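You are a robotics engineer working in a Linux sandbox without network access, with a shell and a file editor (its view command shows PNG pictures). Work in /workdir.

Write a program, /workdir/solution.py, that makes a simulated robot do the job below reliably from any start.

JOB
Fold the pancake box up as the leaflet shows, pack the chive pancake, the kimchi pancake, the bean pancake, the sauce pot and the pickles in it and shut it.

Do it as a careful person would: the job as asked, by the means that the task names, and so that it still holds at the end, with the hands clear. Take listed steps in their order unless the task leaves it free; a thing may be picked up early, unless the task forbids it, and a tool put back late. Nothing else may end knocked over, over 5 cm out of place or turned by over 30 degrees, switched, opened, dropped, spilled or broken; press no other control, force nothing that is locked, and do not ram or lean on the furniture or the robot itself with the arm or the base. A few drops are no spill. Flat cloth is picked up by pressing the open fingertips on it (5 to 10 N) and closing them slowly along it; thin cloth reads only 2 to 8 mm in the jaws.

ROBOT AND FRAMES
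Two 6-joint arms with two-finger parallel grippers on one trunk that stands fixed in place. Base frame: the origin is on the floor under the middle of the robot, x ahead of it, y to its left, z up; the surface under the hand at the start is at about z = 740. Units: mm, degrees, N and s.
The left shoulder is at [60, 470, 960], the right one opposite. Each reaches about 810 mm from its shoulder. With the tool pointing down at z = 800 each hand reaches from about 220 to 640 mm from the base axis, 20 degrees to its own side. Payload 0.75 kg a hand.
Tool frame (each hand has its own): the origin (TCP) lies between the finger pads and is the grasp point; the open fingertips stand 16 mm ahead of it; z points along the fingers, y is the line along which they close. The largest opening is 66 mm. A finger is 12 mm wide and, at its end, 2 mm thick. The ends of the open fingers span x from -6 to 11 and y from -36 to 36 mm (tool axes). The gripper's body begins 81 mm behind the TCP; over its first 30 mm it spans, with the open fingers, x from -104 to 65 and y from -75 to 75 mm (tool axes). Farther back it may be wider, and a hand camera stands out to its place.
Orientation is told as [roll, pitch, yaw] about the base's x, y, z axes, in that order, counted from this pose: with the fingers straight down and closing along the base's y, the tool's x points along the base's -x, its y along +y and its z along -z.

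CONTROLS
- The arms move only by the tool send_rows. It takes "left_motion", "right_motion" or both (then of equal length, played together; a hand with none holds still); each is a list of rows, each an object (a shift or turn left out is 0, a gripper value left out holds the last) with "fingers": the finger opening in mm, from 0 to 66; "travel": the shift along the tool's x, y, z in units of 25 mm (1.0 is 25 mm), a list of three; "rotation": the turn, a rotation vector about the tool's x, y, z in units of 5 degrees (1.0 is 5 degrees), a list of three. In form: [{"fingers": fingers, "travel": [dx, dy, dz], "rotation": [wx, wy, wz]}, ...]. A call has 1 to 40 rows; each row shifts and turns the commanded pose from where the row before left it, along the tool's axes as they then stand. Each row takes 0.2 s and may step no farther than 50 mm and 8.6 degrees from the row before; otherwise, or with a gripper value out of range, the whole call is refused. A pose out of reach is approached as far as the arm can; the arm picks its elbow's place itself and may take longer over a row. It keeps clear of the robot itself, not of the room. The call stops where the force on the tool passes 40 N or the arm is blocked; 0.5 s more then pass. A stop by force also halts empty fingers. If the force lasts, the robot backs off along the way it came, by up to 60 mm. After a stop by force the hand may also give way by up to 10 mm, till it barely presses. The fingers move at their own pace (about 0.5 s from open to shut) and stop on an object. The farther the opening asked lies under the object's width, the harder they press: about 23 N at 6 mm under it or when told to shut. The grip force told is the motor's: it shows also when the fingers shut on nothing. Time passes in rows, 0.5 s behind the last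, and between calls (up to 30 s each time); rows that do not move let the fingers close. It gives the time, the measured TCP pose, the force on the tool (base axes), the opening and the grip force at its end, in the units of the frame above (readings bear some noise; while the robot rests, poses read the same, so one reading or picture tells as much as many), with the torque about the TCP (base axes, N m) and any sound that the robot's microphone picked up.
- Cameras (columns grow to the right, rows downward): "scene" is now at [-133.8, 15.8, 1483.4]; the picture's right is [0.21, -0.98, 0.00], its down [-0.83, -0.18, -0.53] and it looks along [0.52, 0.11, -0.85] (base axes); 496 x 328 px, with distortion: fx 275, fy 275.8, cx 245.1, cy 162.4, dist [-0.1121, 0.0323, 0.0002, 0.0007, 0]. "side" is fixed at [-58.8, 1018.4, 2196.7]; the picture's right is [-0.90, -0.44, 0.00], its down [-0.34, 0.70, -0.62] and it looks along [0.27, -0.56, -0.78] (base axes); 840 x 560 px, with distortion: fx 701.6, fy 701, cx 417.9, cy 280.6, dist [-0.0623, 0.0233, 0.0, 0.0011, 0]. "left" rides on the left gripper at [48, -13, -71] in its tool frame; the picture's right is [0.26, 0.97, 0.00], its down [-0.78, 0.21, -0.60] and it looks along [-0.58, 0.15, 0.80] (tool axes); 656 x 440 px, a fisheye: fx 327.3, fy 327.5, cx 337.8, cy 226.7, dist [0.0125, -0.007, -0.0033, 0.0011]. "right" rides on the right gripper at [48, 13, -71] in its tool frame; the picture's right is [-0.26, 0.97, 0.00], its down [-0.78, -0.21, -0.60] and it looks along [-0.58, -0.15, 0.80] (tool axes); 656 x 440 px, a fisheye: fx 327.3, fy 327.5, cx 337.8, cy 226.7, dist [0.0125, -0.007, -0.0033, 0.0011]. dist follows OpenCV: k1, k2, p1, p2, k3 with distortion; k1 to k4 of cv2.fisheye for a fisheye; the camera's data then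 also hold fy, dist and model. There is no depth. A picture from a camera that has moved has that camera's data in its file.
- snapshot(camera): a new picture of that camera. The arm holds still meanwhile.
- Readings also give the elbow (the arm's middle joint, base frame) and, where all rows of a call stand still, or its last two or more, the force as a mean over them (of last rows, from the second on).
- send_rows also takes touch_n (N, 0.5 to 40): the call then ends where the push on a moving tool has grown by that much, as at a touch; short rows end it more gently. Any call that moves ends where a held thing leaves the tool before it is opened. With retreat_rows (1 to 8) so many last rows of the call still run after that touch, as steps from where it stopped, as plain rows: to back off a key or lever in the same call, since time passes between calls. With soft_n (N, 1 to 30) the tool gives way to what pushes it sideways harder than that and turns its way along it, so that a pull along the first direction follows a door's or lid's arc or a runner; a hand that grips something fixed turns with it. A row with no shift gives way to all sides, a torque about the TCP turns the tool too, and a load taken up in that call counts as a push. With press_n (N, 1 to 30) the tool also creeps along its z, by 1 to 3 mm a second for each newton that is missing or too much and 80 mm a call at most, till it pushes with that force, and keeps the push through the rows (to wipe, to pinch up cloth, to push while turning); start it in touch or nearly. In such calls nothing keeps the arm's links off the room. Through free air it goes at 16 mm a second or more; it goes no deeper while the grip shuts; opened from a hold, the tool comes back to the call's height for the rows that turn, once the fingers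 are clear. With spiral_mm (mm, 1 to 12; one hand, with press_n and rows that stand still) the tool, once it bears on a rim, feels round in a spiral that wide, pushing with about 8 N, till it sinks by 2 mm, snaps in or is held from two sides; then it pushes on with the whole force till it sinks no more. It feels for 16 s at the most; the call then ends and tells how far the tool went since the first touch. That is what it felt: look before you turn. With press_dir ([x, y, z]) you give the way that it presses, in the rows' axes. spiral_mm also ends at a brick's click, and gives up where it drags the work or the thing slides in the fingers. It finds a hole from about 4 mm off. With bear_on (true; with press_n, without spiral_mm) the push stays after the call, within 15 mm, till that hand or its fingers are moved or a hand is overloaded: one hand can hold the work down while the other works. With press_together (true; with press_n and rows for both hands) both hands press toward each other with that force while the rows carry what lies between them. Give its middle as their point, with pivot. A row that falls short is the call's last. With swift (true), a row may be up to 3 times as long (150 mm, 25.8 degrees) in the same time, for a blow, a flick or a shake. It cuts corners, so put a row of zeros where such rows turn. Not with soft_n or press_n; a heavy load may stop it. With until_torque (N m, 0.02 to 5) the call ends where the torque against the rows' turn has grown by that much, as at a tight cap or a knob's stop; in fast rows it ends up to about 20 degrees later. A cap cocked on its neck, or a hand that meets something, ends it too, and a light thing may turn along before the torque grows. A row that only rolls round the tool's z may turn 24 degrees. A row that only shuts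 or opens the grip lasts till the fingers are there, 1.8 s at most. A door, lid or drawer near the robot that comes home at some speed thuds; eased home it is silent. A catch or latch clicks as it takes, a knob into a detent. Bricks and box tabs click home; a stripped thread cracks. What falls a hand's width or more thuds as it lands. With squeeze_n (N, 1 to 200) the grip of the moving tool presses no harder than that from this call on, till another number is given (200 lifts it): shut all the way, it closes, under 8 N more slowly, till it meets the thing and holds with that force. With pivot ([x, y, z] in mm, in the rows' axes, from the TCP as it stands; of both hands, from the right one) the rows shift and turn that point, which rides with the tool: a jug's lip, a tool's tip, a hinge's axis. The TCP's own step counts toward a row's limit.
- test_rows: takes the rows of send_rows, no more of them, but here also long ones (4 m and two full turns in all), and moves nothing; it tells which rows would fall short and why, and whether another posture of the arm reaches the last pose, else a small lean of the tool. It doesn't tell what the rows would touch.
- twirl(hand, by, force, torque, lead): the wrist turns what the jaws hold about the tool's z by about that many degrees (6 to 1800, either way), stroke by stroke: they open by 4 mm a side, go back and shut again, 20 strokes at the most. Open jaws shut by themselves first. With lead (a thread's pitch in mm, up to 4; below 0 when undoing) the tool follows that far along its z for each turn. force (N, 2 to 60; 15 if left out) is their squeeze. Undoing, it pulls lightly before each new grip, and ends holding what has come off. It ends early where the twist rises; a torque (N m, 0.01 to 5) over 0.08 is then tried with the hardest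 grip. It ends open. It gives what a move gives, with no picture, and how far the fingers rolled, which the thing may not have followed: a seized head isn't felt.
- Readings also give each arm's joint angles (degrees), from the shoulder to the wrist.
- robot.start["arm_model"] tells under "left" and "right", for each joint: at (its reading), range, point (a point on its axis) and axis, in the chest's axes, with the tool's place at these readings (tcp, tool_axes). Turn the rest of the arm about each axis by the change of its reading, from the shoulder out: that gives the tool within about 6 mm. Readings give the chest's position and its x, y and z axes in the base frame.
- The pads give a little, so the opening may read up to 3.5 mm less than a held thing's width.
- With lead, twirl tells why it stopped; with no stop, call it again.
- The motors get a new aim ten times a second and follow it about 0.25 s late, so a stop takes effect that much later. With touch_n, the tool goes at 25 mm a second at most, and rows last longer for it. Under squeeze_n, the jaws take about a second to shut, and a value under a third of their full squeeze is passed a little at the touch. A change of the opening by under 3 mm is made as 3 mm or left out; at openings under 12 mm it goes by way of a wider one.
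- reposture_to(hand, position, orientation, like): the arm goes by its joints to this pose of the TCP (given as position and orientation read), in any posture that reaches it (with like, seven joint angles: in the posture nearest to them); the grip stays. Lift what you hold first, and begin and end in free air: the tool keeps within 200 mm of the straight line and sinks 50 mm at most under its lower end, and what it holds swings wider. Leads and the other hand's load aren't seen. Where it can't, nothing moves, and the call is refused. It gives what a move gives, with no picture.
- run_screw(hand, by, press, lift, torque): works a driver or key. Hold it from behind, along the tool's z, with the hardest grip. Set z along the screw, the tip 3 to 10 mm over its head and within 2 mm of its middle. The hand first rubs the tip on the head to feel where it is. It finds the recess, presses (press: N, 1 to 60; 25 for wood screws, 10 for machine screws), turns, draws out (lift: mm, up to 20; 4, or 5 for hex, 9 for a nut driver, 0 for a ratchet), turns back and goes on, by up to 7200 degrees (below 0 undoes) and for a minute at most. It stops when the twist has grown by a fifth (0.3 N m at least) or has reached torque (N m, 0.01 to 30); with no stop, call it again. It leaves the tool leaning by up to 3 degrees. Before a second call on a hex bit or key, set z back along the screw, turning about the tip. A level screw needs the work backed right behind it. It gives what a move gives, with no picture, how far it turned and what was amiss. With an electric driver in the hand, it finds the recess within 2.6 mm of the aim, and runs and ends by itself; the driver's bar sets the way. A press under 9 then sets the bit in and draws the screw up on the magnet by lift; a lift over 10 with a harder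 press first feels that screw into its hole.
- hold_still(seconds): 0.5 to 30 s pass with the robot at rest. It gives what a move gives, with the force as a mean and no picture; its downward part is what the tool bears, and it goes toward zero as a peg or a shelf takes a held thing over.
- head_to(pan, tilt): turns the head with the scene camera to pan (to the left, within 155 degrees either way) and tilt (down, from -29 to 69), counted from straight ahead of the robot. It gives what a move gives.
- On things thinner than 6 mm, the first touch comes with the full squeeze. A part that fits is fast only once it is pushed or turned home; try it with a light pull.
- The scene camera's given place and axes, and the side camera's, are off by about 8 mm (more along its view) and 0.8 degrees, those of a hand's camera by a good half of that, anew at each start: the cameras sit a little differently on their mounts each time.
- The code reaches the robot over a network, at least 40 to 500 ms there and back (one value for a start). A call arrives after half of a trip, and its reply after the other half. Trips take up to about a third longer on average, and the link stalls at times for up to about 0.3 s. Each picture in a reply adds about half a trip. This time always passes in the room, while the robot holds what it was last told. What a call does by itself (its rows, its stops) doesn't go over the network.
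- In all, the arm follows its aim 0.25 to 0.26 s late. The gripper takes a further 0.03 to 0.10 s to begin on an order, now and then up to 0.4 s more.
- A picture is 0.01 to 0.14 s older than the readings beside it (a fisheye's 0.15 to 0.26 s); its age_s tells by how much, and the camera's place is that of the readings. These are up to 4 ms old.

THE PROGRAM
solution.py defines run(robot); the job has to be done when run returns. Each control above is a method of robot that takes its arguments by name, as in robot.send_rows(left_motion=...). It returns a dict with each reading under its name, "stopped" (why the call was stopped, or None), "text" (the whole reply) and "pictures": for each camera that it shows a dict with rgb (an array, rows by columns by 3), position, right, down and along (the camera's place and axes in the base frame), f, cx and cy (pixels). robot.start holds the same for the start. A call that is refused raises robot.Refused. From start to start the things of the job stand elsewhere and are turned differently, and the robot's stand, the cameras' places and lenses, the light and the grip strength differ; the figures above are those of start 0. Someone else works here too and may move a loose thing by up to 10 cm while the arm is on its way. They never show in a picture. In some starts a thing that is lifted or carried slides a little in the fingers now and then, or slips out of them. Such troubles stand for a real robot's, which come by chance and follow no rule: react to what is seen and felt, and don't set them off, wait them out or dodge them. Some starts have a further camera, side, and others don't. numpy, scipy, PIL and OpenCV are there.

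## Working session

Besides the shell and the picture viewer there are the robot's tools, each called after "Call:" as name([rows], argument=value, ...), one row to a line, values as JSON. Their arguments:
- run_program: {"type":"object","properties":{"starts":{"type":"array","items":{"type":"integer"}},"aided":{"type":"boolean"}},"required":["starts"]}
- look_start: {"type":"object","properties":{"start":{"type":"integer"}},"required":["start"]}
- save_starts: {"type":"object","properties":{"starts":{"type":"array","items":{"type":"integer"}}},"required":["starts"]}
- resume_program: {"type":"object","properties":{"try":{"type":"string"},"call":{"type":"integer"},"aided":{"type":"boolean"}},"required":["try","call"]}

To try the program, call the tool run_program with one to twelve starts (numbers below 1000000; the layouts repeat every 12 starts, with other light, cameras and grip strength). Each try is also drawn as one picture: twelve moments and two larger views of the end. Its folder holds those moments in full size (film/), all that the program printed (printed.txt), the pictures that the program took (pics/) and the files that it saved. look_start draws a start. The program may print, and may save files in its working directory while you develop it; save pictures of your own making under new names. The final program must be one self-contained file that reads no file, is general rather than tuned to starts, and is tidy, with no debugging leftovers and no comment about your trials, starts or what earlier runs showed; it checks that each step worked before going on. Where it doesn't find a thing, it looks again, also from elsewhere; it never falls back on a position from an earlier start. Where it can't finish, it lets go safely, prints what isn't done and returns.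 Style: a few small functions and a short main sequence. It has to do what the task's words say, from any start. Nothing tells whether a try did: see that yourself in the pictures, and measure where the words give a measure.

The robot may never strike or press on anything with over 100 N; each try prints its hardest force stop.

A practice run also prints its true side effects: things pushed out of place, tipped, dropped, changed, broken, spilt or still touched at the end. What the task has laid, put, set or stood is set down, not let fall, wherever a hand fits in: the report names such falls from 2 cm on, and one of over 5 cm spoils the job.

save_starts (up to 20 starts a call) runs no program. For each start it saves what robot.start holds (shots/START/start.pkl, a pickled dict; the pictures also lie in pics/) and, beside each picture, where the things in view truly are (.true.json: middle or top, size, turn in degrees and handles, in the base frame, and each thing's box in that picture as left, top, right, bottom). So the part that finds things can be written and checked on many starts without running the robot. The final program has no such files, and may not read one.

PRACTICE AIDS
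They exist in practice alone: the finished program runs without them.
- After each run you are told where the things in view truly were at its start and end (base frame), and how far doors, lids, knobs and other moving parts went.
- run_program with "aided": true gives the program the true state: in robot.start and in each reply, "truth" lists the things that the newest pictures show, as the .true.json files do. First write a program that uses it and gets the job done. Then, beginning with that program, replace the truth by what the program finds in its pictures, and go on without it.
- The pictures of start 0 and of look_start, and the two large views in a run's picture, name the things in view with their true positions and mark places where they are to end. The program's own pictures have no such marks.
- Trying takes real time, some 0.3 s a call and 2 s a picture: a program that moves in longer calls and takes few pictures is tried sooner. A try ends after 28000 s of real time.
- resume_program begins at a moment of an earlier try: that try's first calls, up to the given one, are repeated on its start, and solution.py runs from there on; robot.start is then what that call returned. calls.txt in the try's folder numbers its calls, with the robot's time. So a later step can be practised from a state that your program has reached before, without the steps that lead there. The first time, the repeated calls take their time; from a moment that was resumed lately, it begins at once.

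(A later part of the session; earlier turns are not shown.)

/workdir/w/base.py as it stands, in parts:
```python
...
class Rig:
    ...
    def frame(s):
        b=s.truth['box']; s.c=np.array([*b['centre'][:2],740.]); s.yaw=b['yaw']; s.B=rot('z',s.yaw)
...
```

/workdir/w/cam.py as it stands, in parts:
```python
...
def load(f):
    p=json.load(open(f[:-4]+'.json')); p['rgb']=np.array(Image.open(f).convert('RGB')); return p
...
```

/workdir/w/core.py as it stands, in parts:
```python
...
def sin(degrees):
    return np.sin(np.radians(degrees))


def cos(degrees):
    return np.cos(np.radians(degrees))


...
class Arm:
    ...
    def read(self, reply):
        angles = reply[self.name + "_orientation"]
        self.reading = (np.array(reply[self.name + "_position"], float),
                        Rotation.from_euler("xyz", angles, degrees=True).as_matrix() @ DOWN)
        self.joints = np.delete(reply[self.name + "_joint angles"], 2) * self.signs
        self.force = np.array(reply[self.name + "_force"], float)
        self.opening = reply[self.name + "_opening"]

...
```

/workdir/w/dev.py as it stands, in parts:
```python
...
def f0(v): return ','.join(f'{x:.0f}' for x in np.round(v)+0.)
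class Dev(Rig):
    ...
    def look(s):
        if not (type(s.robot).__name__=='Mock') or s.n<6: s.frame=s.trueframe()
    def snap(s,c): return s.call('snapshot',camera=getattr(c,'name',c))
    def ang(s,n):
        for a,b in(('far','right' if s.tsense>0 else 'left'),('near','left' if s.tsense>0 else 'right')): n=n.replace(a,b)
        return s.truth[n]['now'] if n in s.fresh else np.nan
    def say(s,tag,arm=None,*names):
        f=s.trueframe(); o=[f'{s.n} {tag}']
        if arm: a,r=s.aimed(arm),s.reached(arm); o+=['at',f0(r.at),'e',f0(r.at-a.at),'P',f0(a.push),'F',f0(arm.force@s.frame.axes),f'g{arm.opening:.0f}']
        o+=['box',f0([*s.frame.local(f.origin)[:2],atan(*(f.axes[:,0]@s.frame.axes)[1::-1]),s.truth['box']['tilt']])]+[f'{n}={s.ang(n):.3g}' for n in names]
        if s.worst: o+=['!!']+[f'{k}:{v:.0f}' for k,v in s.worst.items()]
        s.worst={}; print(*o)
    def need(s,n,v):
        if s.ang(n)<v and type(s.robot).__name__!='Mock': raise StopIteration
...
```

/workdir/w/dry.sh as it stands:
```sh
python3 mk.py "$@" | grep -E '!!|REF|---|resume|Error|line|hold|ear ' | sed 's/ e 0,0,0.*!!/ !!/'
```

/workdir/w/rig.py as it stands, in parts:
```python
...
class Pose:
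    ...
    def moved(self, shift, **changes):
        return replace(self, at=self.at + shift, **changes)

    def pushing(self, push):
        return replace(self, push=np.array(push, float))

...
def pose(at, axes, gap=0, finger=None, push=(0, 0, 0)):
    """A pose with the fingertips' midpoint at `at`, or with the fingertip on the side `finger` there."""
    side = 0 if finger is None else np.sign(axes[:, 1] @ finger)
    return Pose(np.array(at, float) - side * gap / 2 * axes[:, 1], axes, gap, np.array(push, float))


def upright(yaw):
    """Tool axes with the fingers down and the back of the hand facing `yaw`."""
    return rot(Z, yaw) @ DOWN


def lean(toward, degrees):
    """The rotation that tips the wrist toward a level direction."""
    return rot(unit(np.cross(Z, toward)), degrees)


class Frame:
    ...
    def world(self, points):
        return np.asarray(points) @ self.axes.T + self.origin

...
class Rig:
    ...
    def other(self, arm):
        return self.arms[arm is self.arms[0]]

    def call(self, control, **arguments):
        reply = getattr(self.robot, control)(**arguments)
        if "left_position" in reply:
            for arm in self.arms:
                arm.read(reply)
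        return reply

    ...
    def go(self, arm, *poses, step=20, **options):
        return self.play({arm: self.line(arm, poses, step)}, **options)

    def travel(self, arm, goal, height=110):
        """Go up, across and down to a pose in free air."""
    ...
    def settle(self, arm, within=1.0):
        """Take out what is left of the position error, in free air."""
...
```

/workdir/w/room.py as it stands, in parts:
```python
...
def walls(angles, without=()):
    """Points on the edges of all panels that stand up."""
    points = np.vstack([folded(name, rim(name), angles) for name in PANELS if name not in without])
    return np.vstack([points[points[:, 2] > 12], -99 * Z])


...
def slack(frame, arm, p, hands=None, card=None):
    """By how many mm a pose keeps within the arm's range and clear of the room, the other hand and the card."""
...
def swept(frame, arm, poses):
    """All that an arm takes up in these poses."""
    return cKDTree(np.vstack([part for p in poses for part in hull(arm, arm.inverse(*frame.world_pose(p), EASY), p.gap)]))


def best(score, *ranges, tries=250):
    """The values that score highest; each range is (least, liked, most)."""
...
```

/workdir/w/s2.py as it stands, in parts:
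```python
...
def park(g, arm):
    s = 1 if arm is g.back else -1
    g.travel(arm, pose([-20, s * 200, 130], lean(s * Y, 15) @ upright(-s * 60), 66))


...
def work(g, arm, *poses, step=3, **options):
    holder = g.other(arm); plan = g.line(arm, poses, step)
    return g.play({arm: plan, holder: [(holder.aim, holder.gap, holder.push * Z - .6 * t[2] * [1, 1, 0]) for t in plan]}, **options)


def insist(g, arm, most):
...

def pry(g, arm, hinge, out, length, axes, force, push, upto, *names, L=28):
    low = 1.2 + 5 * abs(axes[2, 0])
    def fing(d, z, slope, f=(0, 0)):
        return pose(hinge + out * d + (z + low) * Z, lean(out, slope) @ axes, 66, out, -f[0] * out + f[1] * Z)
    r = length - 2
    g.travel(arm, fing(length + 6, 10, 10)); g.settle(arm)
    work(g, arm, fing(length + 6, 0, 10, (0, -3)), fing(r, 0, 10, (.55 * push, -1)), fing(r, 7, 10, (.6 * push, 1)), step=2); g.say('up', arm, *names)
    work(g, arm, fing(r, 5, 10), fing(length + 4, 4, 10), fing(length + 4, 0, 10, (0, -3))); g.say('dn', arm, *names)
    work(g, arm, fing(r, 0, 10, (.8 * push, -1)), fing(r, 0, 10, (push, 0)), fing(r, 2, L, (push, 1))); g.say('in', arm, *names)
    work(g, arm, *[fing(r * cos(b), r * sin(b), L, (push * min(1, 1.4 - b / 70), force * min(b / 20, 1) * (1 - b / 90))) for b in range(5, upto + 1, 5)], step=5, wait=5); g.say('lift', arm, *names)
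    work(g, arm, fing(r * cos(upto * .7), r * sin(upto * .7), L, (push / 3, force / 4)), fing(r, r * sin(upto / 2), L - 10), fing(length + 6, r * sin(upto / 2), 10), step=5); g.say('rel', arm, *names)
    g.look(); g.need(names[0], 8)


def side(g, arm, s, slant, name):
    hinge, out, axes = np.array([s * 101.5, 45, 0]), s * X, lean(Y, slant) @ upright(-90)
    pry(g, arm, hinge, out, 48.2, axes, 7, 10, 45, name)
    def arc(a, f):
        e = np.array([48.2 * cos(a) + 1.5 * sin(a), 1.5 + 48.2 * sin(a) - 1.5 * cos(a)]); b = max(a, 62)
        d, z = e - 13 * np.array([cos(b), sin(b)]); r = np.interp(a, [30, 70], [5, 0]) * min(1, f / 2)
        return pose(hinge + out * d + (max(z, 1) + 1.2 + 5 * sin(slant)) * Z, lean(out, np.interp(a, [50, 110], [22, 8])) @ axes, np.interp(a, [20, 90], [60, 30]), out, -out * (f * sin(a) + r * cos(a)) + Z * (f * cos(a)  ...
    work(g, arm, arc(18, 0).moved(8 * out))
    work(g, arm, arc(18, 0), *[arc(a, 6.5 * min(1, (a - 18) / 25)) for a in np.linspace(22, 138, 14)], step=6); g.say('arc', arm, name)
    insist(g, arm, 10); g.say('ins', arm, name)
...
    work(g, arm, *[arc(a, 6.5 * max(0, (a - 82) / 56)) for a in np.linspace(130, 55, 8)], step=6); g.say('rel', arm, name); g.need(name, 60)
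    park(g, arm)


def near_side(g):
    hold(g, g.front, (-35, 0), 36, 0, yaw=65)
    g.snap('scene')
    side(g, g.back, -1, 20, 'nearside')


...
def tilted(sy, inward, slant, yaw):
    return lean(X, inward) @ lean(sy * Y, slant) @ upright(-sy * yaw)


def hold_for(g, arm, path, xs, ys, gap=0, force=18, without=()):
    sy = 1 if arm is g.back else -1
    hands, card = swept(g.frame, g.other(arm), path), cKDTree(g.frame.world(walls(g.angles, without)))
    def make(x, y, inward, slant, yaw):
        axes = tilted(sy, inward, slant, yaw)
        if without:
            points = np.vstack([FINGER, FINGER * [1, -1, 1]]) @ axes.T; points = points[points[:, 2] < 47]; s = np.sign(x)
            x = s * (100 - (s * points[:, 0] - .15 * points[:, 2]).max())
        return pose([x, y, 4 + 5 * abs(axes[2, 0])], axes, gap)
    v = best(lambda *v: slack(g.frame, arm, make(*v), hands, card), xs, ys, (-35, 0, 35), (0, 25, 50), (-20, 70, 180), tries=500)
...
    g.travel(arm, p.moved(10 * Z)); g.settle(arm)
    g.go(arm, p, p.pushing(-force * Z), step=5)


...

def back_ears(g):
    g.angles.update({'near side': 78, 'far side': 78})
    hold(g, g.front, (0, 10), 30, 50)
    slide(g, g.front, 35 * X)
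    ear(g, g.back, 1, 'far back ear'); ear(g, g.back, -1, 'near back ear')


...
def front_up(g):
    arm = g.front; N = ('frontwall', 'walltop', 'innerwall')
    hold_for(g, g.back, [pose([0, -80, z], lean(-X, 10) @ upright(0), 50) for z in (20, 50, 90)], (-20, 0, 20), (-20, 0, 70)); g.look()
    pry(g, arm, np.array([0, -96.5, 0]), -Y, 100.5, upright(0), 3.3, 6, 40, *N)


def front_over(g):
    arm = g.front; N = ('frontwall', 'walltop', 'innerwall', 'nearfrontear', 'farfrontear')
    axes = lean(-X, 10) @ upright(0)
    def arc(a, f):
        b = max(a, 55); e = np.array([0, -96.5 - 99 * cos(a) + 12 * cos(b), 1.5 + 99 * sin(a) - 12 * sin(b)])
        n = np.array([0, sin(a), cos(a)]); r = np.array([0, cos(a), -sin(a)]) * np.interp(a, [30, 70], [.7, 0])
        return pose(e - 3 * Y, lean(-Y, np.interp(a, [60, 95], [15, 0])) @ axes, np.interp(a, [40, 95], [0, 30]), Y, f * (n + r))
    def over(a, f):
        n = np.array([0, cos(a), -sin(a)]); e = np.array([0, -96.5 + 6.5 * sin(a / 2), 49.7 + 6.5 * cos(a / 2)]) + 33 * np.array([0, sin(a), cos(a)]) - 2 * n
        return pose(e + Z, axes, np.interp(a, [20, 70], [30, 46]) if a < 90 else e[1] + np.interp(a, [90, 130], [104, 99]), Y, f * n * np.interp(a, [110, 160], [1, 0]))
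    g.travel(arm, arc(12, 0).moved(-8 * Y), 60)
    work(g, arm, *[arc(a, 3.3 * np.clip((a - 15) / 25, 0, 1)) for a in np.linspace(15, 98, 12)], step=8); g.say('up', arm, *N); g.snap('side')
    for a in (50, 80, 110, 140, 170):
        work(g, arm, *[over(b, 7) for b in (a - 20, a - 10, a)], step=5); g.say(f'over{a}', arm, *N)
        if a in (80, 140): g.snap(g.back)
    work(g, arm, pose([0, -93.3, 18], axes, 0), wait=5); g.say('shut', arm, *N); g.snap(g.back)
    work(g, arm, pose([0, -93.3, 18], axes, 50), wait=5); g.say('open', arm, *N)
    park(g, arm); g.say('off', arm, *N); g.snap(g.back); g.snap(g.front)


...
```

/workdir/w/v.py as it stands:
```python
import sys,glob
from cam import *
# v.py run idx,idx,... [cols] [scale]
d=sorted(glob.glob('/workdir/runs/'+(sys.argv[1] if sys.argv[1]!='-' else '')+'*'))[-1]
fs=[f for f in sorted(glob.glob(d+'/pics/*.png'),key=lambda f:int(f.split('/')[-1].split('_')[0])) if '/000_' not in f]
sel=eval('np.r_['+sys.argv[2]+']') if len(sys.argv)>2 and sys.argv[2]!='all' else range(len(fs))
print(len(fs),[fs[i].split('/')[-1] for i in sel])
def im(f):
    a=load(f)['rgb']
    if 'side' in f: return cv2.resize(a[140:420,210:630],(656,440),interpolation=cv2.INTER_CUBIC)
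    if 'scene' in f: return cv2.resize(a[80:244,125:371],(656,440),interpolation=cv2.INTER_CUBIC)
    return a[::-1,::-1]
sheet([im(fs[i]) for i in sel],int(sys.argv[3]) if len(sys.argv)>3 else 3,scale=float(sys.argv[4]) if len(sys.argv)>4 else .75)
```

```bash
cd /workdir/w; python3 - <<'E'
s=open('s2.py').read()
a=s.index("def hold_for("); b=s.index("def back_ears(g):")
s=s[:a]+'''def hold_for(g, arm, path, xs, ys, gap=0, force=18):
    sy = 1 if arm is g.back else -1
    hands, card = swept(g.frame, g.other(arm), path), cKDTree(g.frame.world(walls(g.angles)))
    def make(x, y, inward, slant, yaw):
        axes = tilted(sy, inward, slant, yaw)
        return pose([x, y, 4 + 5 * abs(axes[2, 0])], axes, gap)
    v = best(lambda *v: slack(g.frame, arm, make(*v), hands, card), xs, ys, (-35, 0, 35), (0, 25, 50), (-20, 70, 180), tries=500)
    p = make(*v); print('   hold', f0(p.at), f0(v[2:]), 'slack', round(slack(g.frame, arm, p, hands, card)))
    g.travel(arm, p.moved(10 * Z)); g.settle(arm)
    g.go(arm, p, p.pushing(-force * Z), step=5)


def prop(g, arm, path, s, end):
    sy = 1 if arm is g.back else -1
    hands, card = swept(g.frame, g.other(arm), path), cKDTree(g.frame.world(walls(g.angles, [end + ' side'])))
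    def make(y, inward, slant, yaw, gap=66):
        axes = tilted(sy, -s * inward, slant, yaw); span = 66 * abs(axes[:, 1]); z = 4 + 5 * abs(axes[2, 0])
        return pose([s * (98.5 + .14 * (z + span[2]) - span[0] - 5 * abs(axes[0, 0])), y, z], axes, gap, -s * X)
    v = best(lambda *v: slack(g.frame, arm, make(*v), hands, card), (-70, 30 * sy, 70), (22, 28, 38), (0, 25, 50), (65, 90, 115), tries=400)
    p = make(*v, 40); print('   hold', f0(p.at), f0(v[1:]), 'slack', round(slack(g.frame, arm, make(*v), hands, card)))
    g.travel(arm, p.moved(10 * Z)); g.settle(arm)
    g.go(arm, p, p.pushing(-14 * Z), make(*v).pushing(-14 * Z), step=3); g.say('prop', arm, end + 'side')
    return p.pushing(-14 * Z)


def ear(g, arm, s, name, tilt=80):
    sy = 1 if arm is g.back else -1; end = name.split()[0]
    up = np.array([s * cos(tilt), 0, sin(tilt)]); inward = np.array([-s * sin(tilt), 0, cos(tilt)])
    root = np.array([s * 101.5, sy * 93.3, 1.5]) + 46 * up
    def arc(a, f, axes):
        shaft = -axes[:, 2] * 18 / (-axes[:, 2] @ up)
        r = sy * Y * cos(a) + inward * sin(a); n = inward * cos(a) - sy * Y * sin(a)
        clear = max(9, 4 - shaft @ n)
        return pose(root + np.interp(a, [0, 60], [42, 36]) * r - clear * n - shaft + (shaft @ r) * r / 2, axes, 0, push=f * n)
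    v = best(lambda *v: min(slack(g.frame, arm, arc(a, 0, tilted(sy, *v))) for a in (-40, 60, 145)), (-40, 0, 30), (0, 25, 40), (-20, 60, 120), tries=100)
    axes = tilted(sy, *v); print('   ear', f0(v))
    loose = prop(g, g.other(arm), [arc(a, 0, axes) for a in (-40, 60, 145)], s, end); g.look()
    n = name.replace(' ', '')
    g.travel(arm, arc(-40, 0, axes), 75)
    work(g, arm, *[arc(a, 1.6 * np.clip((a + 20) / 30, 0, 1), axes) for a in np.linspace(-30, 145, 15)], step=9); g.say('arc', arm, n, end + 'side')
    insist(g, arm, 4); g.call('hold_still', seconds=3)
    work(g, arm, *[arc(a, 1.6 * max(0, (a - 85) / 60), axes) for a in np.linspace(135, 70, 6)], step=9); g.say('rel', arm, n, end + 'side'); g.need(n, 60)
    if sy < 0:
        g.go(g.other(arm), loose, step=3)
        shaft = -axes[:, 2] * 15 / -axes[2, 2]
        tap = pose([s * (103 + max(8 - s * shaft[0], 4)), -85 - shaft[1], 34], axes, 0, push=-2 * s * X); off = tap.moved(s * 22 * X).pushing([0, 0, 0])
        g.go(arm, arc(20, 0, axes), off); work(g, arm, tap); g.say('tap', arm, end + 'side'); work(g, arm, off); g.say('off', arm, n, end + 'side')
    g.angles[name] = 85; park(g, arm)


'''+s[b:]
s=s.replace("np.linspace(22, 138, 14)","np.linspace(22, 150, 15)").replace("6.5 * min(1, (a - 18) / 25))","np.interp(a, [18, 43, 135, 150], [0, 6.5, 6.5, 9]))").replace("insist(g, arm, 10)","insist(g, arm, 13)").replace("6.5 * max(0, (a - 82) / 56)) for a in np.linspace(130, 55, 8)","6.5 * max(0, (a - 88) / 56)) for a in np.linspace(140, 70, 8)")
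open('s2.py','w').write(s)
E
sh dry.sh s2.py dry=7; python3 mk.py s2.py resume=021:warm
```

```text
--- start 7
21 arc at -57,45,25 !! hands:22
23 rel at -97,45,43 !! hands:24
   ear 0,25,60
   hold 62,-32,15 28,27,90 slack 15
   ear 30,9,38
   hold -62,-60,16 28,29,88 slack 16
   ear -23,6,63
   hold 63,64,16 29,27,95 slack 15
   ear 0,25,60
   hold -62,64,15 28,29,90 slack 15
   hold 2,39,6 11,28,65 slack 15
resume 021_start7 call 8
```

Call:
resume_program(try="021_start7", call=8, aided=true)

```text
start 7: the program ran to its end; ended at 44 s after 14 calls; force stops 0; side effects: jeon box is still touched; picture: runs/025_start7/film.png
truly, at the start (base frame, mm): pancake box middle [477.0, -37.0, 741.0], turned 20.0 degrees; chive pancake middle [349.0, 373.0, 748.0], turned -29.0 degrees; pancake box inside top [476.0, -35.0, 743.0], turned 20.0 degrees; kimchi pancake middle [580.0, 500.0, 748.0], turned -153.0 degrees; bean pancake middle [636.0, 223.0, 748.0], turned -170.0 degrees; sauce pot middle [712.0, -292.0, 752.0], turned 151.0 degrees; pickles middle [528.0, -303.0, 752.0], turned 162.0 degrees; pancake box lid flap middle [356.0, 289.0, 741.0], turned to 0.0 degrees (shut 90.0, open 0.0); pancake box lid middle [395.0, 185.0, 741.0], turned to 0.0 degrees (shut 90.0, open 0.0); pancake box right lid wing middle [502.0, 228.0, 741.0], turned to 0.0 degrees (shut 90.0, open 0.0); pancake box left lid wing middle [285.0, 148.0, 741.0], turned to 0.0 degrees (shut 90.0, open 0.0); pancake box back wall middle [435.0, 77.0, 741.0], turned to -0.0 degrees (shut 90.0, open 0.0); pancake box left side middle [359.0, -80.0, 741.0], turned to 0.0 degrees (shut 90.0, open 0.0); pancake box right back ear middle [553.0, 120.0, 741.0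], turned to 0.0 degrees (shut 90.0, open 0.0); pancake box left back ear middle [317.0, 32.0, 741.0], turned to 0.0 degrees (shut 90.0, open 0.0); pancake box left front ear middle [401.0, -195.0, 741.0], turned to -0.0 degrees (shut 90.0, open 0.0)
truly, at the end (base frame, mm): pancake box middle [477.0, -37.0, 741.0], turned 20.0 degrees; chive pancake middle [349.0, 373.0, 748.0], turned -29.0 degrees; pancake box inside top [476.0, -36.0, 743.0], turned 20.0 degrees; kimchi pancake middle [580.0, 500.0, 748.0], turned -153.0 degrees; bean pancake middle [636.0, 223.0, 748.0], turned -170.0 degrees; sauce pot middle [712.0, -292.0, 752.0], turned 151.0 degrees; pickles middle [528.0, -303.0, 752.0], turned 162.0 degrees; pancake box left side middle [359.0, -81.0, 743.0], turned to 2.8 degrees (shut 90.0, open 0.0); pancake box left back ear middle [317.0, 32.0, 743.0], turned to 0.0 degrees (shut 90.0, open 0.0); pancake box front wall middle [518.0, -151.0, 742.0], turned to 0.0 degrees (shut 90.0, open 0.0); pancake box back wall middle [435.0, 76.0, 742.0], turned to 0.0 degrees (shut 90.0, open 0.0); pancake box wall top middle [528.0, -176.0, 742.0], turned to 0.0 degrees (shut 90.0, open 0.0); pancake box left front ear middle [401.0, -196.0, 743.0], turned to -0.0 degrees (shut 90.0, open 0.0); pancake box right side middle [595.0, 6.0, 742.0], turned to 0.0 degrees (shut 90.0, open 0.0); pancake box inner wall middle [537.0, -201.0, 742.0], turned to -0.0 degrees (shut 90.0, open 0.0); pancake box left lid wing middle [285.0, 147.0, 742.0], turned to 0.0 degrees (shut 90.0, open 0.0)
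truly, parts that move: pancake box lid flap turns from 90 (shut) to 0 (open) degrees: 0 at the start, 0 to 0 on the way, 0 at the end; pancake box lid turns from 90 (shut) to 0 (open) degrees: 0 at the start, 0 to 0 on the way, 0 at the end; pancake box right lid wing turns from 90 (shut) to 0 (open) degrees: 0 at the start, 0 to 0 on the way, 0 at the end; pancake box left lid wing turns from 90 (shut) to 0 (open) degrees: 0 at the start, 0 to 0 on the way, 0 at the end; pancake box back wall turns from 90 (shut) to 0 (open) degrees: -0 at the start, -0 to -0 on the way, 0 at the end; pancake box left side turns from 90 (shut) to 0 (open) degrees: 0 at the start, 0 to 6.6 on the way, 2.8 at the end; pancake box right back ear turns from 90 (shut) to 0 (open) degrees: 0 at the start, 0 to 0 on the way, 0 at the end; pancake box left back ear turns from 90 (shut) to 0 (open) degrees: 0 at the start, 0 to 0 on the way, 0 at the end
18 up at -115,46,15 e 0,1,-1 P 6,0,1 F -5,-5,-8 g66 box 0,0,0,0 nearside=6.6
19 dn at -121,50,9 e 0,5,0 P 0,0,-3 F 0,6,6 g66 box 0,0,0,0 nearside=0.6
20 in at -119,48,21 e 0,3,1 P 10,0,1 F -9,2,0 g66 box 0,0,0,0 nearside=3.5
21 lift at -75,54,57 e 30,9,5 P 8,0,4 F 0,-1,-5 g66 box 0,0,0,0 nearside=2.8
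22 rel at -123,45,30 e 0,0,4 P 0,0,0 F -1,8,2 g66 box 0,0,0,0 nearside=2.8
ABORT
```

```bash
cd /workdir/w; python3 - <<'E'
s=open('s2.py').read()
a=s.index("def pry("); b=s.index("def near_side(g):")
s=s[:a]+'''def pry(g, arm, hinge, out, length, axes, force, upto, *names):
    low = 5 * abs(axes[2, 0]); push = 1.9 * force
    def fing(d, z, slope, f=(0, 0)):
        return pose(hinge + out * d + (z + low) * Z, lean(out, slope) @ axes, 66, out, -f[0] * out + f[1] * Z)
    r = length - 1
    g.travel(arm, fing(length + 6, 10, 10)); g.settle(arm)
    for attempt in range(3):
        work(g, arm, fing(length + 5, 0, 10, (0, -3)), fing(r, 0, 10, (.4 * push, -3)), fing(r, 0, 12, (push, -2)), step=2); g.say('in', arm, *names)
        work(g, arm, *[fing(r * cos(b), r * sin(b), 12 + b / 3, (push, force * min(b / 18, 1) - push * sin(b))) for b in np.linspace(0, upto, 7)[1:]], step=5, wait=3); g.say('lift', arm, *names)
        work(g, arm, fing(r * cos(upto * .7), r * sin(upto * .7), 20, (push * .6, 0)), fing(r, r * sin(upto / 3), 20), fing(length + 6, r * sin(upto / 3), 20), step=5); g.say('rel', arm, *names)
        g.look()
        if not g.ang(names[0]) < 4 or type(g.robot).__name__ == 'Mock': break
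    g.need(names[0], 4)


def side(g, arm, s, slant, name):
    hinge, out, axes = np.array([s * 101.5, 50, 0]), s * X, lean(Y, slant) @ upright(-90)
    pry(g, arm, hinge, out, 48.2, axes, 7, 36, name)
    def arc(a, f):
        e = np.array([48.2 * cos(a) + 1.5 * sin(a), 1.5 + 48.2 * sin(a) - 1.5 * cos(a)]); b = max(a, 62)
        d, z = e - min(np.interp(a, [30, 70], [8, 13]), e[1]) * np.array([cos(b), sin(b)]); r = np.interp(a, [30, 70], [6, 0]) * min(1, f / 2)
        return pose(hinge + out * d + (z + 5 * sin(slant)) * Z, lean(out, np.interp(a, [50, 110], [22, 8])) @ axes, np.interp(a, [20, 90], [60, 30]), out, -out * (f * sin(a) + r * cos(a)) + Z * (f * cos(a) - r * sin(a)))
    work(g, arm, arc(8, 0).moved(8 * out))
    work(g, arm, arc(8, 0), *[arc(a, np.interp(a, [4, 33, 135, 150], [0, 6.5, 6.5, 9])) for a in np.linspace(10, 150, 15)], step=6); g.say('arc', arm, name)
    insist(g, arm, 13)
    g.call('hold_still', seconds=5); g.say('held', arm, name)
    work(g, arm, *[arc(a, 6.5 * max(0, (a - 88) / 56)) for a in np.linspace(140, 70, 8)], step=6); g.say('rel', arm, name, name[:-4] + 'frontear'); g.need(name, 60)
    park(g, arm)


'''+s[b:]
s=s.replace("upright(0), 3.3, 6, 40, *N","upright(0), 3.3, 36, *N")
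open('s2.py','w').write(s)
E
sh dry.sh s2.py dry=7; python3 mk.py s2.py resume=021:warm
```

```text
--- start 7
19 arc at -57,50,24 !! Bplat:43
   ear 0,25,60
   hold 62,-32,15 28,27,90 slack 15
   ear 30,9,38
   hold -62,-60,16 28,29,88 slack 16
   ear -23,6,63
   hold 63,64,16 29,27,95 slack 15
   ear 0,25,60
   hold -62,64,15 28,29,90 slack 15
   hold 2,39,6 11,28,65 slack 15
resume 021_start7 call 8
```

Call:
resume_program(try="021_start7", call=8, aided=true)

```text
start 7: the program ran to its end; ended at 362 s after 144 calls; force stops 0; side effects: jeon box is still touched; picture: runs/026_start7/film.png
truly, at the start (base frame, mm): pancake box middle [477.0, -37.0, 741.0], turned 20.0 degrees; chive pancake middle [349.0, 373.0, 748.0], turned -29.0 degrees; pancake box inside top [476.0, -35.0, 743.0], turned 20.0 degrees; kimchi pancake middle [580.0, 500.0, 748.0], turned -153.0 degrees; bean pancake middle [636.0, 223.0, 748.0], turned -170.0 degrees; sauce pot middle [712.0, -292.0, 752.0], turned 151.0 degrees; pickles middle [528.0, -303.0, 752.0], turned 162.0 degrees; pancake box lid flap middle [356.0, 289.0, 741.0], turned to 0.0 degrees (shut 90.0, open 0.0); pancake box lid middle [395.0, 185.0, 741.0], turned to 0.0 degrees (shut 90.0, open 0.0); pancake box right lid wing middle [502.0, 228.0, 741.0], turned to 0.0 degrees (shut 90.0, open 0.0); pancake box left lid wing middle [285.0, 148.0, 741.0], turned to 0.0 degrees (shut 90.0, open 0.0); pancake box back wall middle [435.0, 77.0, 741.0], turned to -0.0 degrees (shut 90.0, open 0.0); pancake box left side middle [359.0, -80.0, 741.0], turned to 0.0 degrees (shut 90.0, open 0.0); pancake box right back ear middle [553.0, 120.0, 741.0], turned to 0.0 degrees (shut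 90.0, open 0.0); pancake box left back ear middle [317.0, 32.0, 741.0], turned to 0.0 degrees (shut 90.0, open 0.0); pancake box left front ear middle [401.0, -195.0, 741.0], turned to -0.0 degrees (shut 90.0, open 0.0)
truly, at the end (base frame, mm): pancake box middle [445.0, -60.0, 741.0], turned 16.0 degrees; chive pancake middle [349.0, 373.0, 748.0], turned -29.0 degrees; pancake box inside top [445.0, -58.0, 743.0], turned 16.0 degrees; kimchi pancake middle [580.0, 500.0, 748.0], turned -153.0 degrees; bean pancake middle [636.0, 223.0, 748.0], turned -170.0 degrees; sauce pot middle [712.0, -292.0, 752.0], turned 151.0 degrees; pickles middle [528.0, -303.0, 752.0], turned 162.0 degrees; pancake box back wall middle [412.0, 57.0, 741.0], turned to 0.0 degrees (shut 90.0, open 0.0); pancake box right back ear middle [490.0, 54.0, 765.0], turned to 82.5 degrees (shut 90.0, open 0.0); pancake box right side middle [542.0, -32.0, 766.0], turned to 90.8 degrees (shut 90.0, open 0.0); pancake box left back ear middle [345.0, 13.0, 767.0], turned to 81.0 degrees (shut 90.0, open 0.0); pancake box left side middle [346.0, -88.0, 766.0], turned to 86.3 degrees (shut 90.0, open 0.0); pancake box inner wall middle [493.0, -228.0, 748.0], turned to -0.9 degrees (shut 90.0, open 0.0); pancake box wall top middle [486.0, -202.0, 746.0], turned to -1.2 degrees (shut 90.0, open 0.0); pancake box right front ear middle [540.0, -131.0, 765.0], turned to 86.0 degrees (shut 90.0, open 0.0); pancake box left front ear middle [400.0, -170.0, 767.0], turned to 88.3 degrees (shut 90.0, open 0.0)
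truly, parts that move: pancake box lid flap turns from 90 (shut) to 0 (open) degrees: 0 at the start, 0 to 0 on the way, 0 at the end; pancake box lid turns from 90 (shut) to 0 (open) degrees: 0 at the start, -0.1 to 0 on the way, -0.1 at the end; pancake box right lid wing turns from 90 (shut) to 0 (open) degrees: 0 at the start, 0 to 0 on the way, 0 at the end; pancake box left lid wing turns from 90 (shut) to 0 (open) degrees: 0 at the start, 0 to 0 on the way, 0 at the end; pancake box back wall turns from 90 (shut) to 0 (open) degrees: -0 at the start, -0 to 0.1 on the way, 0 at the end; pancake box left side turns from 90 (shut) to 0 (open) degrees: 0 at the start, 0 to 146.9 on the way, 86.3 at the end; pancake box right back ear turns from 90 (shut) to 0 (open) degrees: 0 at the start, -65.6 to 151.2 on the way, 82.5 at the end; pancake box left back ear turns from 90 (shut) to 0 (open) degrees: 0 at the start, -28.5 to 143.9 on the way, 81 at the end
0 farside=81.1
97 rel at 83,-114,35 e 1,1,2 P 0,0,0 F -5,-2,0 g0 box 1,-1,0,0 farfrontear=86.1 farside=81.1
100 tap at 119,-85,40 e 2,-1,6 P -2,0,0 F 14,4,0 g0 box 2,0,-1,0 farside=92
101 off at 139,-84,35 e 0,1,1 P 0,0,0 F -11,-4,1 g0 box 2,0,-1,0 farfrontear=86 farside=91.8
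   ear 0,25,60
   hold -62,61,16 27,31,89 slack 15
109 prop at -72,62,21 e 1,1,0 P 0,0,-14 F 5,-9,7 g65 box 5,-1,-1,0 nearside=70.3
112 arc at -84,-64,31 e -3,0,-2 P -1,1,0 F 6,1,-1 g0 box 3,4,3,0 nearfrontear=154 nearside=72
114 rel at -77,-107,35 e 0,1,0 P 0,0,0 F 8,1,-4 g0 box 3,4,3,0 nearfrontear=88.5 nearside=72
117 tap at -109,-76,37 e 2,2,3 P 2,0,0 F -5,-2,4 g0 box 1,2,3,0 nearside=86.2
118 off at -134,-78,35 e -1,0,1 P 0,0,0 F 6,2,-4 g0 box 1,2,3,0 nearfrontear=88.4 nearside=86.3
121 == front_ears box 1,2,3,0
   hold 13,38,6 8,27,68 slack 16
131 in at 0,-166,8 e 0,-2,1 P 0,6,-2 F 2,-5,0 g66 box 0,0,0,0 frontwall=0.1 walltop=-0 innerwall=0
132 lift at -1,-146,75 e -1,1,3 P 0,6,0 F -1,-6,-3 g66 box 0,0,0,0 frontwall=24.9 walltop=12.9 innerwall=11.7
133 rel at 0,-170,35 e 0,2,3 P 0,0,0 F 1,1,0 g66 box 0,0,0,0 frontwall=5.6 walltop=-1.3 innerwall=-0.9
133 == front_up box 0,0,0,0
137 up at -4,-91,89 e -4,11,1 P 0,3,0 F -5,-1,1 g31 box 0,-1,0,0 frontwall=5.4 walltop=-1.2 innerwall=nan nearfrontear=88.3 farfrontear=86.1
139 over50 at -7,-76,75 e -7,14,-5 P 0,4,-5 F -6,-4,1 g40 box 0,-1,0,0 frontwall=5.4 walltop=-1.2 innerwall=nan nearfrontear=88.3 farfrontear=86.1
140 over80 at -7,-78,56 e -7,5,-7 P 0,1,-7 F -5,-2,2 g46 box 0,-1,0,0 frontwall=5.4 walltop=-1.2 innerwall=-0.9 nearfrontear=88.3 farfrontear=86.1
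142 over110 at -4,-86,37 e -4,-6,-8 P 0,-2,-7 F 0,1,3 g43 box 0,-1,0,0 frontwall=5.4 walltop=-1.2 innerwall=-0.9 nearfrontear=88.3 farfrontear=86.1
143 over140 at -1,-91,27 e -1,-8,-2 P 0,-2,-2 F 3,2,2 g33 box 0,-1,0,0 frontwall=5.4 walltop=-1.2 innerwall=-0.9 nearfrontear=88.3 farfrontear=86.1
145 over170 at -1,-89,21 e -1,2,2 P 0,0,0 F 2,1,2 g17 box 0,-1,0,0 frontwall=5.4 walltop=-1.2 innerwall=-0.9 nearfrontear=88.3 farfrontear=86.1
146 shut at -1,-92,20 e -1,1,2 P 0,0,0 F 2,2,2 g0 box 0,-1,0,0 frontwall=5.4 walltop=-1.2 innerwall=-0.9 nearfrontear=88.3 farfrontear=86.1
148 open at -1,-93,18 e -1,1,0 P 0,0,0 F 3,1,0 g50 box 0,-1,0,0 frontwall=5.4 walltop=-1.2 innerwall=-0.9 nearfrontear=88.3 farfrontear=86
150 off at -22,-199,131 e -2,1,1 P 0,0,0 F 9,2,-3 g66 box 0,-1,0,0 frontwall=nan walltop=-1.2 innerwall=-0.9 nearfrontear=88.3 farfrontear=86
152 == front_over box 0,-1,0,0
```

```bash
cd /workdir/w; head -42 ../runs/026*/printed.txt | sed 's/ at [-0-9,]*//; s/ g[0-9]* / /'
```

```text
17 in e 1,0,2 P 13,0,-2 F -11,0,6 box 0,0,0,0 nearside=0
18 lift e 1,1,2 P 13,0,-1 F -11,-9,-2 box 0,0,0,0 nearside=35.3
19 rel e 1,0,3 P 0,0,0 F 1,-1,2 box 0,0,0,0 nearside=13.6
21 arc e 0,0,4 P 4,0,-8 F -4,5,14 box 1,0,0,0 nearside=141
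25 held e 2,1,1 P 6,0,-11 F -4,2,14 box 1,0,0,0 nearside=147
26 rel e -1,2,-2 P 0,0,0 F 1,-10,-4 box 1,0,0,0 nearside=86.8 nearfrontear=-13.4
28 == near_side box 1,0,0,0
29 slid e 2,-7,-1 P 0,0,-18 F 5,1,12 box -79,-9,-6,0
40 in e 3,2,1 P -13,0,-2 F 5,9,8 box 0,0,0,0 farside=0.1
41 lift e 4,3,0 P -13,0,-1 F 5,9,4 box 0,0,0,0 farside=34.7
42 rel e 1,-1,0 P 0,0,0 F -10,9,2 box 0,0,0,0 farside=10.1
44 arc e 3,0,5 P -4,0,-8 F 2,5,16 box 0,0,0,0 farside=142
48 held e -3,0,-4 P -6,0,-11 F 7,-4,13 box 0,0,0,0 farside=158
49 rel e 1,0,-1 P 0,0,0 F -6,8,2 box 0,0,0,0 farside=93 farfrontear=-37.7
51 == far_side box 0,0,0,0
56 slid e -4,3,-1 P 0,0,-18 F -5,0,22 box 30,6,1,0
   ear 0,25,60
   hold 62,-32,15 28,27,90 slack 15
63 prop e -1,-1,0 P 0,0,-14 F -8,-4,21 box -1,-1,0,0 farside=82.4
66 arc e 3,1,1 P 1,-1,0 F -5,6,2 box 0,0,0,0 farbackear=151 farside=82.4
68 rel e 0,1,0 P 0,0,0 F 7,-8,-4 box 0,1,0,0 farbackear=86.3 farside=82.4
   ear 26,15,36
   hold -62,-48,16 29,29,92 slack 15
76 prop e 3,0,-1 P 0,0,-14 F 10,4,7 box 6,2,0,0 nearside=73.6
79 arc e -3,0,1 P -1,-1,0 F -4,9,2 box -1,-2,-1,0 nearbackear=144 nearside=75
81 rel e -2,1,0 P 0,0,0 F 5,-8,-4 box -1,-2,-1,0 nearbackear=82.1 nearside=74.5
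83 == back_ears box -1,-2,-1,0
   ear -21,1,53
   hold 62,68,15 25,29,97 slack 15
92 prop e -3,0,0 P 0,0,-14 F -2,5,18 box 0,-1,0,0 farside=82.6
95 arc e 1,0,2 P 1,1,0 F -9,-5,2 box 1,0,0,0 farfrontear=150 farside=81.1
97 rel e 1,1,2 P 0,0,0 F -5,-2,0 box 1,-1,0,0 farfrontear=86.1 farside=81.1
100 tap e 2,-1,6 P -2,0,0 F 14,4,0 box 2,0,-1,0 farside=92
101 off e 0,1,1 P 0,0,0 F -11,-4,1 box 2,0,-1,0 farfrontear=86 farside=91.8
   ear 0,25,60
   hold -62,61,16 27,31,89 slack 15
109 prop e 1,1,0 P 0,0,-14 F 5,-9,7 box 5,-1,-1,0 nearside=70.3
112 arc e -3,0,-2 P -1,1,0 F 6,1,-1 box 3,4,3,0 nearfrontear=154 nearside=72
114 rel e 0,1,0 P 0,0,0 F 8,1,-4 box 3,4,3,0 nearfrontear=88.5 nearside=72
117 tap e 2,2,3 P 2,0,0 F -5,-2,4 box 1,2,3,0 nearside=86.2
118 off e -1,0,1 P 0,0,0 F 6,2,-4 box 1,2,3,0 nearfrontear=88.4 nearside=86.3
121 == front_ears box 1,2,3,0
```

```bash
cd /workdir/w
python3 - <<'E'
s=open('s2.py').read()
a=s.index("    def arc(a, f):\n        b = max(a, 55)"); b=s.index("    def over(a, f):")
s=s[:a]+'''    def arc(a, f):
        e = np.array([100.5 * cos(a) + 1.5 * sin(a), 1.5 + 100.5 * sin(a) - 1.5 * cos(a)]); b = max(a, 62)
        d, z = e - min(np.interp(a, [20, 70], [8, 13]), e[1]) * np.array([cos(b), sin(b)]); r = np.interp(a, [30, 70], [3, 0]) * min(1, f)
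        return pose([0, -96.5 - d, z + 1], lean(-Y, np.interp(a, [50, 95], [22, 0])) @ axes, np.interp(a, [20, 90], [60, 30]), -Y, Y * (f * sin(a) + r * cos(a)) + Z * (f * cos(a) - r * sin(a)))
'''+s[b:]
s=s.replace("    g.travel(arm, arc(12, 0).moved(-8 * Y), 60)\n    work(g, arm, *[arc(a, 3.3 * np.clip((a - 15) / 25, 0, 1)) for a in np.linspace(15, 98, 12)], step=8); g.say('up', arm, *N); g.snap('side')",
"    work(g, arm, arc(4, 0).moved(-8 * Y))\n    work(g, arm, arc(4, 0), arc(4, 1), *[arc(a, np.interp(a, [5, 35], [1, 3.3])) for a in np.linspace(10, 98, 12)], step=8); g.say('up', arm, *N); g.need('frontwall', 70)")
print(s[s.index("    def over(a, f):"):][:700])
open('s2.py','w').write(s)
E
```

```text
    def over(a, f):
        n = np.array([0, cos(a), -sin(a)]); e = np.array([0, -96.5 + 6.5 * sin(a / 2), 49.7 + 6.5 * cos(a / 2)]) + 33 * np.array([0, sin(a), cos(a)]) - 2 * n
        return pose(e + Z, axes, np.interp(a, [20, 70], [30, 46]) if a < 90 else e[1] + np.interp(a, [90, 130], [104, 99]), Y, f * n * np.interp(a, [110, 160], [1, 0]))
    work(g, arm, arc(4, 0).moved(-8 * Y))
    work(g, arm, arc(4, 0), arc(4, 1), *[arc(a, np.interp(a, [5, 35], [1, 3.3])) for a in np.linspace(10, 98, 12)], step=8); g.say('up', arm, *N); g.need('frontwall', 70)
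    for a in (50, 80, 110, 140, 170):
        work(g, arm, *[over(b, 7) for b in (a - 20, a - 10, a)], step=5); g.say(f'over{a}', arm, *N)
 
```

```bash
cd /workdir/w; python3 - <<'E'
s=open('s2.py').read()
a=s.index("    def over(a, f):"); b=s.index("STEPS =")
s=s[:a]+'''    work(g, arm, arc(4, 0).moved(-8 * Y))
    work(g, arm, arc(4, 0), arc(4, 1), *[arc(a, np.interp(a, [5, 35], [1, 3.3])) for a in np.linspace(10, 95, 12)], step=8, wait=8); g.say('up', arm, *N); g.need('frontwall', 70)
    work(g, arm, *[arc(a, np.interp(a, [50, 95], [0, 3.3])) for a in np.linspace(90, 35, 6)], step=8); g.say('rel', arm, *N, 'nearside', 'farside')


def front_roll(g):
    arm = g.front; N = ('frontwall', 'walltop', 'innerwall', 'nearfrontear', 'farfrontear')
    axes = lean(-X, 10) @ upright(0); g.look()
    def arc(a, f):
        return pose([0, -96.5 - 86 * cos(a) - 4 * sin(a), 1.5 + 86 * sin(a) - 4 * cos(a)], lean(-Y, np.interp(a, [60, 95], [25, 0])) @ axes, np.interp(a, [40, 95], [0, 30]), Y, f * np.array([0, sin(a), cos(a)]))
    def over(a, f):
        n = np.array([0, cos(a), -sin(a)]); e = np.array([0, -96.5 + 6.5 * sin(a / 2), 49.7 + 6.5 * cos(a / 2)]) + 31 * np.array([0, sin(a), cos(a)]) - 2 * n
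        return pose(e + Z - np.interp(a, [20, 90], [5, 0]) * Y, axes, np.interp(a, [20, 70], [30, 46]) if a < 90 else e[1] + np.interp(a, [90, 130], [104, 99]), Y, f * n * np.interp(a, [110, 160], [1, 0]))
    g.travel(arm, arc(42, 0).moved(-25 * Y), 100)
    work(g, arm, *[arc(a, np.interp(a, [45, 90], [0, 3])) for a in np.linspace(42, 90, 6)], step=8); g.say('up', arm, *N)
    for a in (50, 80, 110, 140, 170):
        work(g, arm, *[over(b, min(7, 3 + b / 20)) for b in (a - 20, a - 10, a)], step=5); g.say(f'over{a}', arm, *N)
        if a in (80, 140): g.snap(g.back)
        if a == 140: g.need('innerwall', 32)
    work(g, arm, pose([0, -93.3, 18], axes, 0), wait=5); g.say('shut', arm, *N); g.snap(g.back)
    work(g, arm, pose([0, -93.3, 18], axes, 50), wait=5); g.say('open', arm, *N)
    park(g, arm); g.say('off', arm, *N); g.snap(g.back); g.snap(g.front)


STEPS = [warm, near_side, far_side, back_ears, front_ears, front_up, front_over, front_roll]
'''
open('s2.py','w').write(s)
E
sh dry.sh s2.py dry=7 | tail -4; python3 mk.py s2.py resume=026:front_up
```

```text
   hold 63,64,16 29,27,95 slack 15
   ear 0,25,60
   hold -62,64,15 28,29,90 slack 15
   hold 2,39,6 11,28,65 slack 15
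resume 026_start7 call 133
```

Call:
resume_program(try="026_start7", call=133, aided=true)

```text
start 7: the program ran to its end; ended at 373 s after 21 calls; force stops 0; side effects: jeon box is still touched; picture: runs/027_start7/film.png
truly, at the start (base frame, mm): pancake box middle [477.0, -37.0, 741.0], turned 20.0 degrees; chive pancake middle [349.0, 373.0, 748.0], turned -29.0 degrees; pancake box inside top [476.0, -35.0, 743.0], turned 20.0 degrees; kimchi pancake middle [580.0, 500.0, 748.0], turned -153.0 degrees; bean pancake middle [636.0, 223.0, 748.0], turned -170.0 degrees; sauce pot middle [712.0, -292.0, 752.0], turned 151.0 degrees; pickles middle [528.0, -303.0, 752.0], turned 162.0 degrees; pancake box lid flap middle [356.0, 289.0, 741.0], turned to 0.0 degrees (shut 90.0, open 0.0); pancake box lid middle [395.0, 185.0, 741.0], turned to 0.0 degrees (shut 90.0, open 0.0); pancake box right lid wing middle [502.0, 228.0, 741.0], turned to 0.0 degrees (shut 90.0, open 0.0); pancake box left lid wing middle [285.0, 148.0, 741.0], turned to 0.0 degrees (shut 90.0, open 0.0); pancake box back wall middle [435.0, 77.0, 741.0], turned to -0.0 degrees (shut 90.0, open 0.0); pancake box left side middle [359.0, -80.0, 741.0], turned to 0.0 degrees (shut 90.0, open 0.0); pancake box right back ear middle [553.0, 120.0, 741.0], turned to 0.0 degrees (shut 90.0, open 0.0); pancake box left back ear middle [317.0, 32.0, 741.0], turned to 0.0 degrees (shut 90.0, open 0.0); pancake box left front ear middle [401.0, -195.0, 741.0], turned to -0.0 degrees (shut 90.0, open 0.0)
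truly, at the end (base frame, mm): pancake box middle [445.0, -59.0, 741.0], turned 16.0 degrees; chive pancake middle [349.0, 373.0, 748.0], turned -29.0 degrees; pancake box inside top [445.0, -57.0, 743.0], turned 16.0 degrees; kimchi pancake middle [580.0, 500.0, 748.0], turned -153.0 degrees; bean pancake middle [636.0, 223.0, 748.0], turned -170.0 degrees; sauce pot middle [712.0, -292.0, 752.0], turned 151.0 degrees; pickles middle [528.0, -303.0, 752.0], turned 162.0 degrees; pancake box back wall middle [412.0, 57.0, 741.0], turned to 0.0 degrees (shut 90.0, open 0.0); pancake box right back ear middle [490.0, 54.0, 765.0], turned to 82.5 degrees (shut 90.0, open 0.0); pancake box right side middle [543.0, -31.0, 766.0], turned to 90.0 degrees (shut 90.0, open 0.0); pancake box left back ear middle [345.0, 14.0, 767.0], turned to 81.0 degrees (shut 90.0, open 0.0); pancake box left side middle [347.0, -87.0, 766.0], turned to 87.2 degrees (shut 90.0, open 0.0); pancake box inner wall middle [475.0, -161.0, 801.0], turned to 33.4 degrees (shut 90.0, open 0.0); pancake box wall top middle [480.0, -180.0, 783.0], turned to 55.1 degrees (shut 90.0, open 0.0); pancake box right front ear middle [541.0, -130.0, 766.0], turned to 87.4 degrees (shut 90.0, open 0.0); pancake box front wall middle [476.0, -166.0, 760.0], turned to 51.6 degrees (shut 90.0, open 0.0)
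truly, parts that move: pancake box lid flap turns from 90 (shut) to 0 (open) degrees: 0 at the start, 0 to 0 on the way, 0 at the end; pancake box lid turns from 90 (shut) to 0 (open) degrees: 0 at the start, -0.1 to 0 on the way, -0.1 at the end; pancake box right lid wing turns from 90 (shut) to 0 (open) degrees: 0 at the start, 0 to 0 on the way, 0 at the end; pancake box left lid wing turns from 90 (shut) to 0 (open) degrees: 0 at the start, 0 to 0 on the way, 0 at the end; pancake box back wall turns from 90 (shut) to 0 (open) degrees: -0 at the start, -0 to 0.1 on the way, 0 at the end; pancake box left side turns from 90 (shut) to 0 (open) degrees: 0 at the start, 0 to 146.9 on the way, 87.2 at the end; pancake box right back ear turns from 90 (shut) to 0 (open) degrees: 0 at the start, -65.6 to 151.2 on the way, 82.5 at the end; pancake box left back ear turns from 90 (shut) to 0 (open) degrees: 0 at the start, -28.5 to 143.9 on the way, 81 at the end
135 up at 0,-73,92 e 0,2,2 P 0,3,0 F -6,-7,0 g32 box 0,0,0,0 frontwall=90.5 walltop=7.6 innerwall=6.5 nearfrontear=90.1 farfrontear=90
136 rel at -2,-149,61 e -2,1,0 P 0,0,0 F 1,0,2 g52 box 0,0,0,0 frontwall=46.8 walltop=1.4 innerwall=1.4 nearfrontear=88.4 farfrontear=87 nearside=nan farside=90
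136 == front_over box 0,0,0,0
140 up at -2,-110,89 e -2,4,2 P 0,3,0 F -6,-4,0 g27 box 0,0,0,0 frontwall=90.5 walltop=5.5 innerwall=4.6 nearfrontear=90 farfrontear=90
141 over50 at -2,-92,78 e -2,2,0 P 0,4,-4 F -7,-5,6 g40 box 0,0,0,0 frontwall=90.6 walltop=35.5 innerwall=13.1 nearfrontear=91.1 farfrontear=90.1
142 over80 at -2,-85,60 e -2,1,-3 P 0,1,-7 F -3,-3,5 g47 box 0,0,0,0 frontwall=90.6 walltop=66.5 innerwall=12.8 nearfrontear=93.6 farfrontear=90.6
144 over110 at -2,-84,43 e -2,-2,-3 P 0,-2,-7 F 1,0,7 g41 box 0,0,0,0 frontwall=88.3 walltop=96.7 innerwall=12.3 nearfrontear=91.4 farfrontear=89.5
145 over140 at -1,-85,32 e -1,-1,2 P 0,-2,-2 F -5,0,10 g30 box 0,0,0,0 frontwall=88.6 walltop=97.7 innerwall=34.7 nearfrontear=90.5 farfrontear=89.5
147 over170 at 0,-91,29 e 0,0,8 P 0,0,0 F -7,-3,14 g17 box 0,0,0,0 frontwall=88.8 walltop=96.8 innerwall=62 nearfrontear=89.8 farfrontear=89.5
148 shut at 1,-91,29 e 1,3,11 P 0,0,0 F -8,-2,18 g17 box 0,0,0,0 frontwall=88.7 walltop=95.7 innerwall=63.7 nearfrontear=89.5 farfrontear=89.5
150 open at 0,-91,20 e 0,3,2 P 0,0,0 F 1,1,4 g50 box 0,0,0,0 frontwall=88 walltop=92.3 innerwall=50.5 nearfrontear=89.5 farfrontear=89.5
152 off at -22,-199,130 e -2,1,0 P 0,0,0 F 8,1,-3 g66 box 0,0,0,0 frontwall=51.6 walltop=55.1 innerwall=33.4 nearfrontear=nan farfrontear=87.4
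154 == front_roll box 0,0,0,0
```

```bash
cd /workdir/w; python3 v.py 027 1,2,4 3 .9; grep -A0 '^148' ../runs/027*/calls.txt | cut -c1-300; python3 - <<'E'
import pickle
L=pickle.load(open('/workdir/runs/027_start7/log.pkl','rb'))
for r in L:
    if r['n'] in(147,148): print(r['n'],r['right_opening'],r['right_grip_force'],r['right_force'])
print(L[-8]['text'][:900])
E
```

```text
5 ['183_left.png', '186_left.png', '191_right.png']
148 364.1 s send_rows
147 17.4 6.8 [-5.5, -5.2, 14.2]
148 16.6 33.2 [-6.9, -4.1, 18.2]
t: 362.1
left_position: [445.8, -12.4, 760.8]
left_orientation: [-17.3, -22.1, -52.5]
left_force: [-1.2, 1.3, 22.2]
left_moment: [-0.06, 0.13, 0.0]
left_opening: 0.0
left_grip_force: 25.6
left_joint angles: [45.0, 56.8, 0.0, 60.3, 27.9, 46.8, -27.4]
left_elbow: [260.8, 269.1, 1074.0]
right_position: [470.4, -149.6, 784.4]
right_orientation: [1.4, -9.3, 12.7]
right_force: [-5.5, -5.2, 14.2]
right_moment: [0.05, 0.14, -0.01]
right_opening: 17.4
right_grip_force: 6.8
right_joint angles: [39.1, 40.6, 0.0, 83.3, -3.9, 47.2, 28.6]
right_elbow: [247.0, -318.0, 1149.1]
left joints allow a turn about the tool's z of: [140.0, -200.0]
right joints allow a turn about the tool's z of: [140.0, -200.0]
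chest position: [-0.5, 0.1, 959.9]
chest axes: [[1.0, 0.0, 0.0006], [0.0, 1.0, 0.0], [-0.0006, 0.0, 1.0]]
head pan, tilt: [0.0, 52.0]
```

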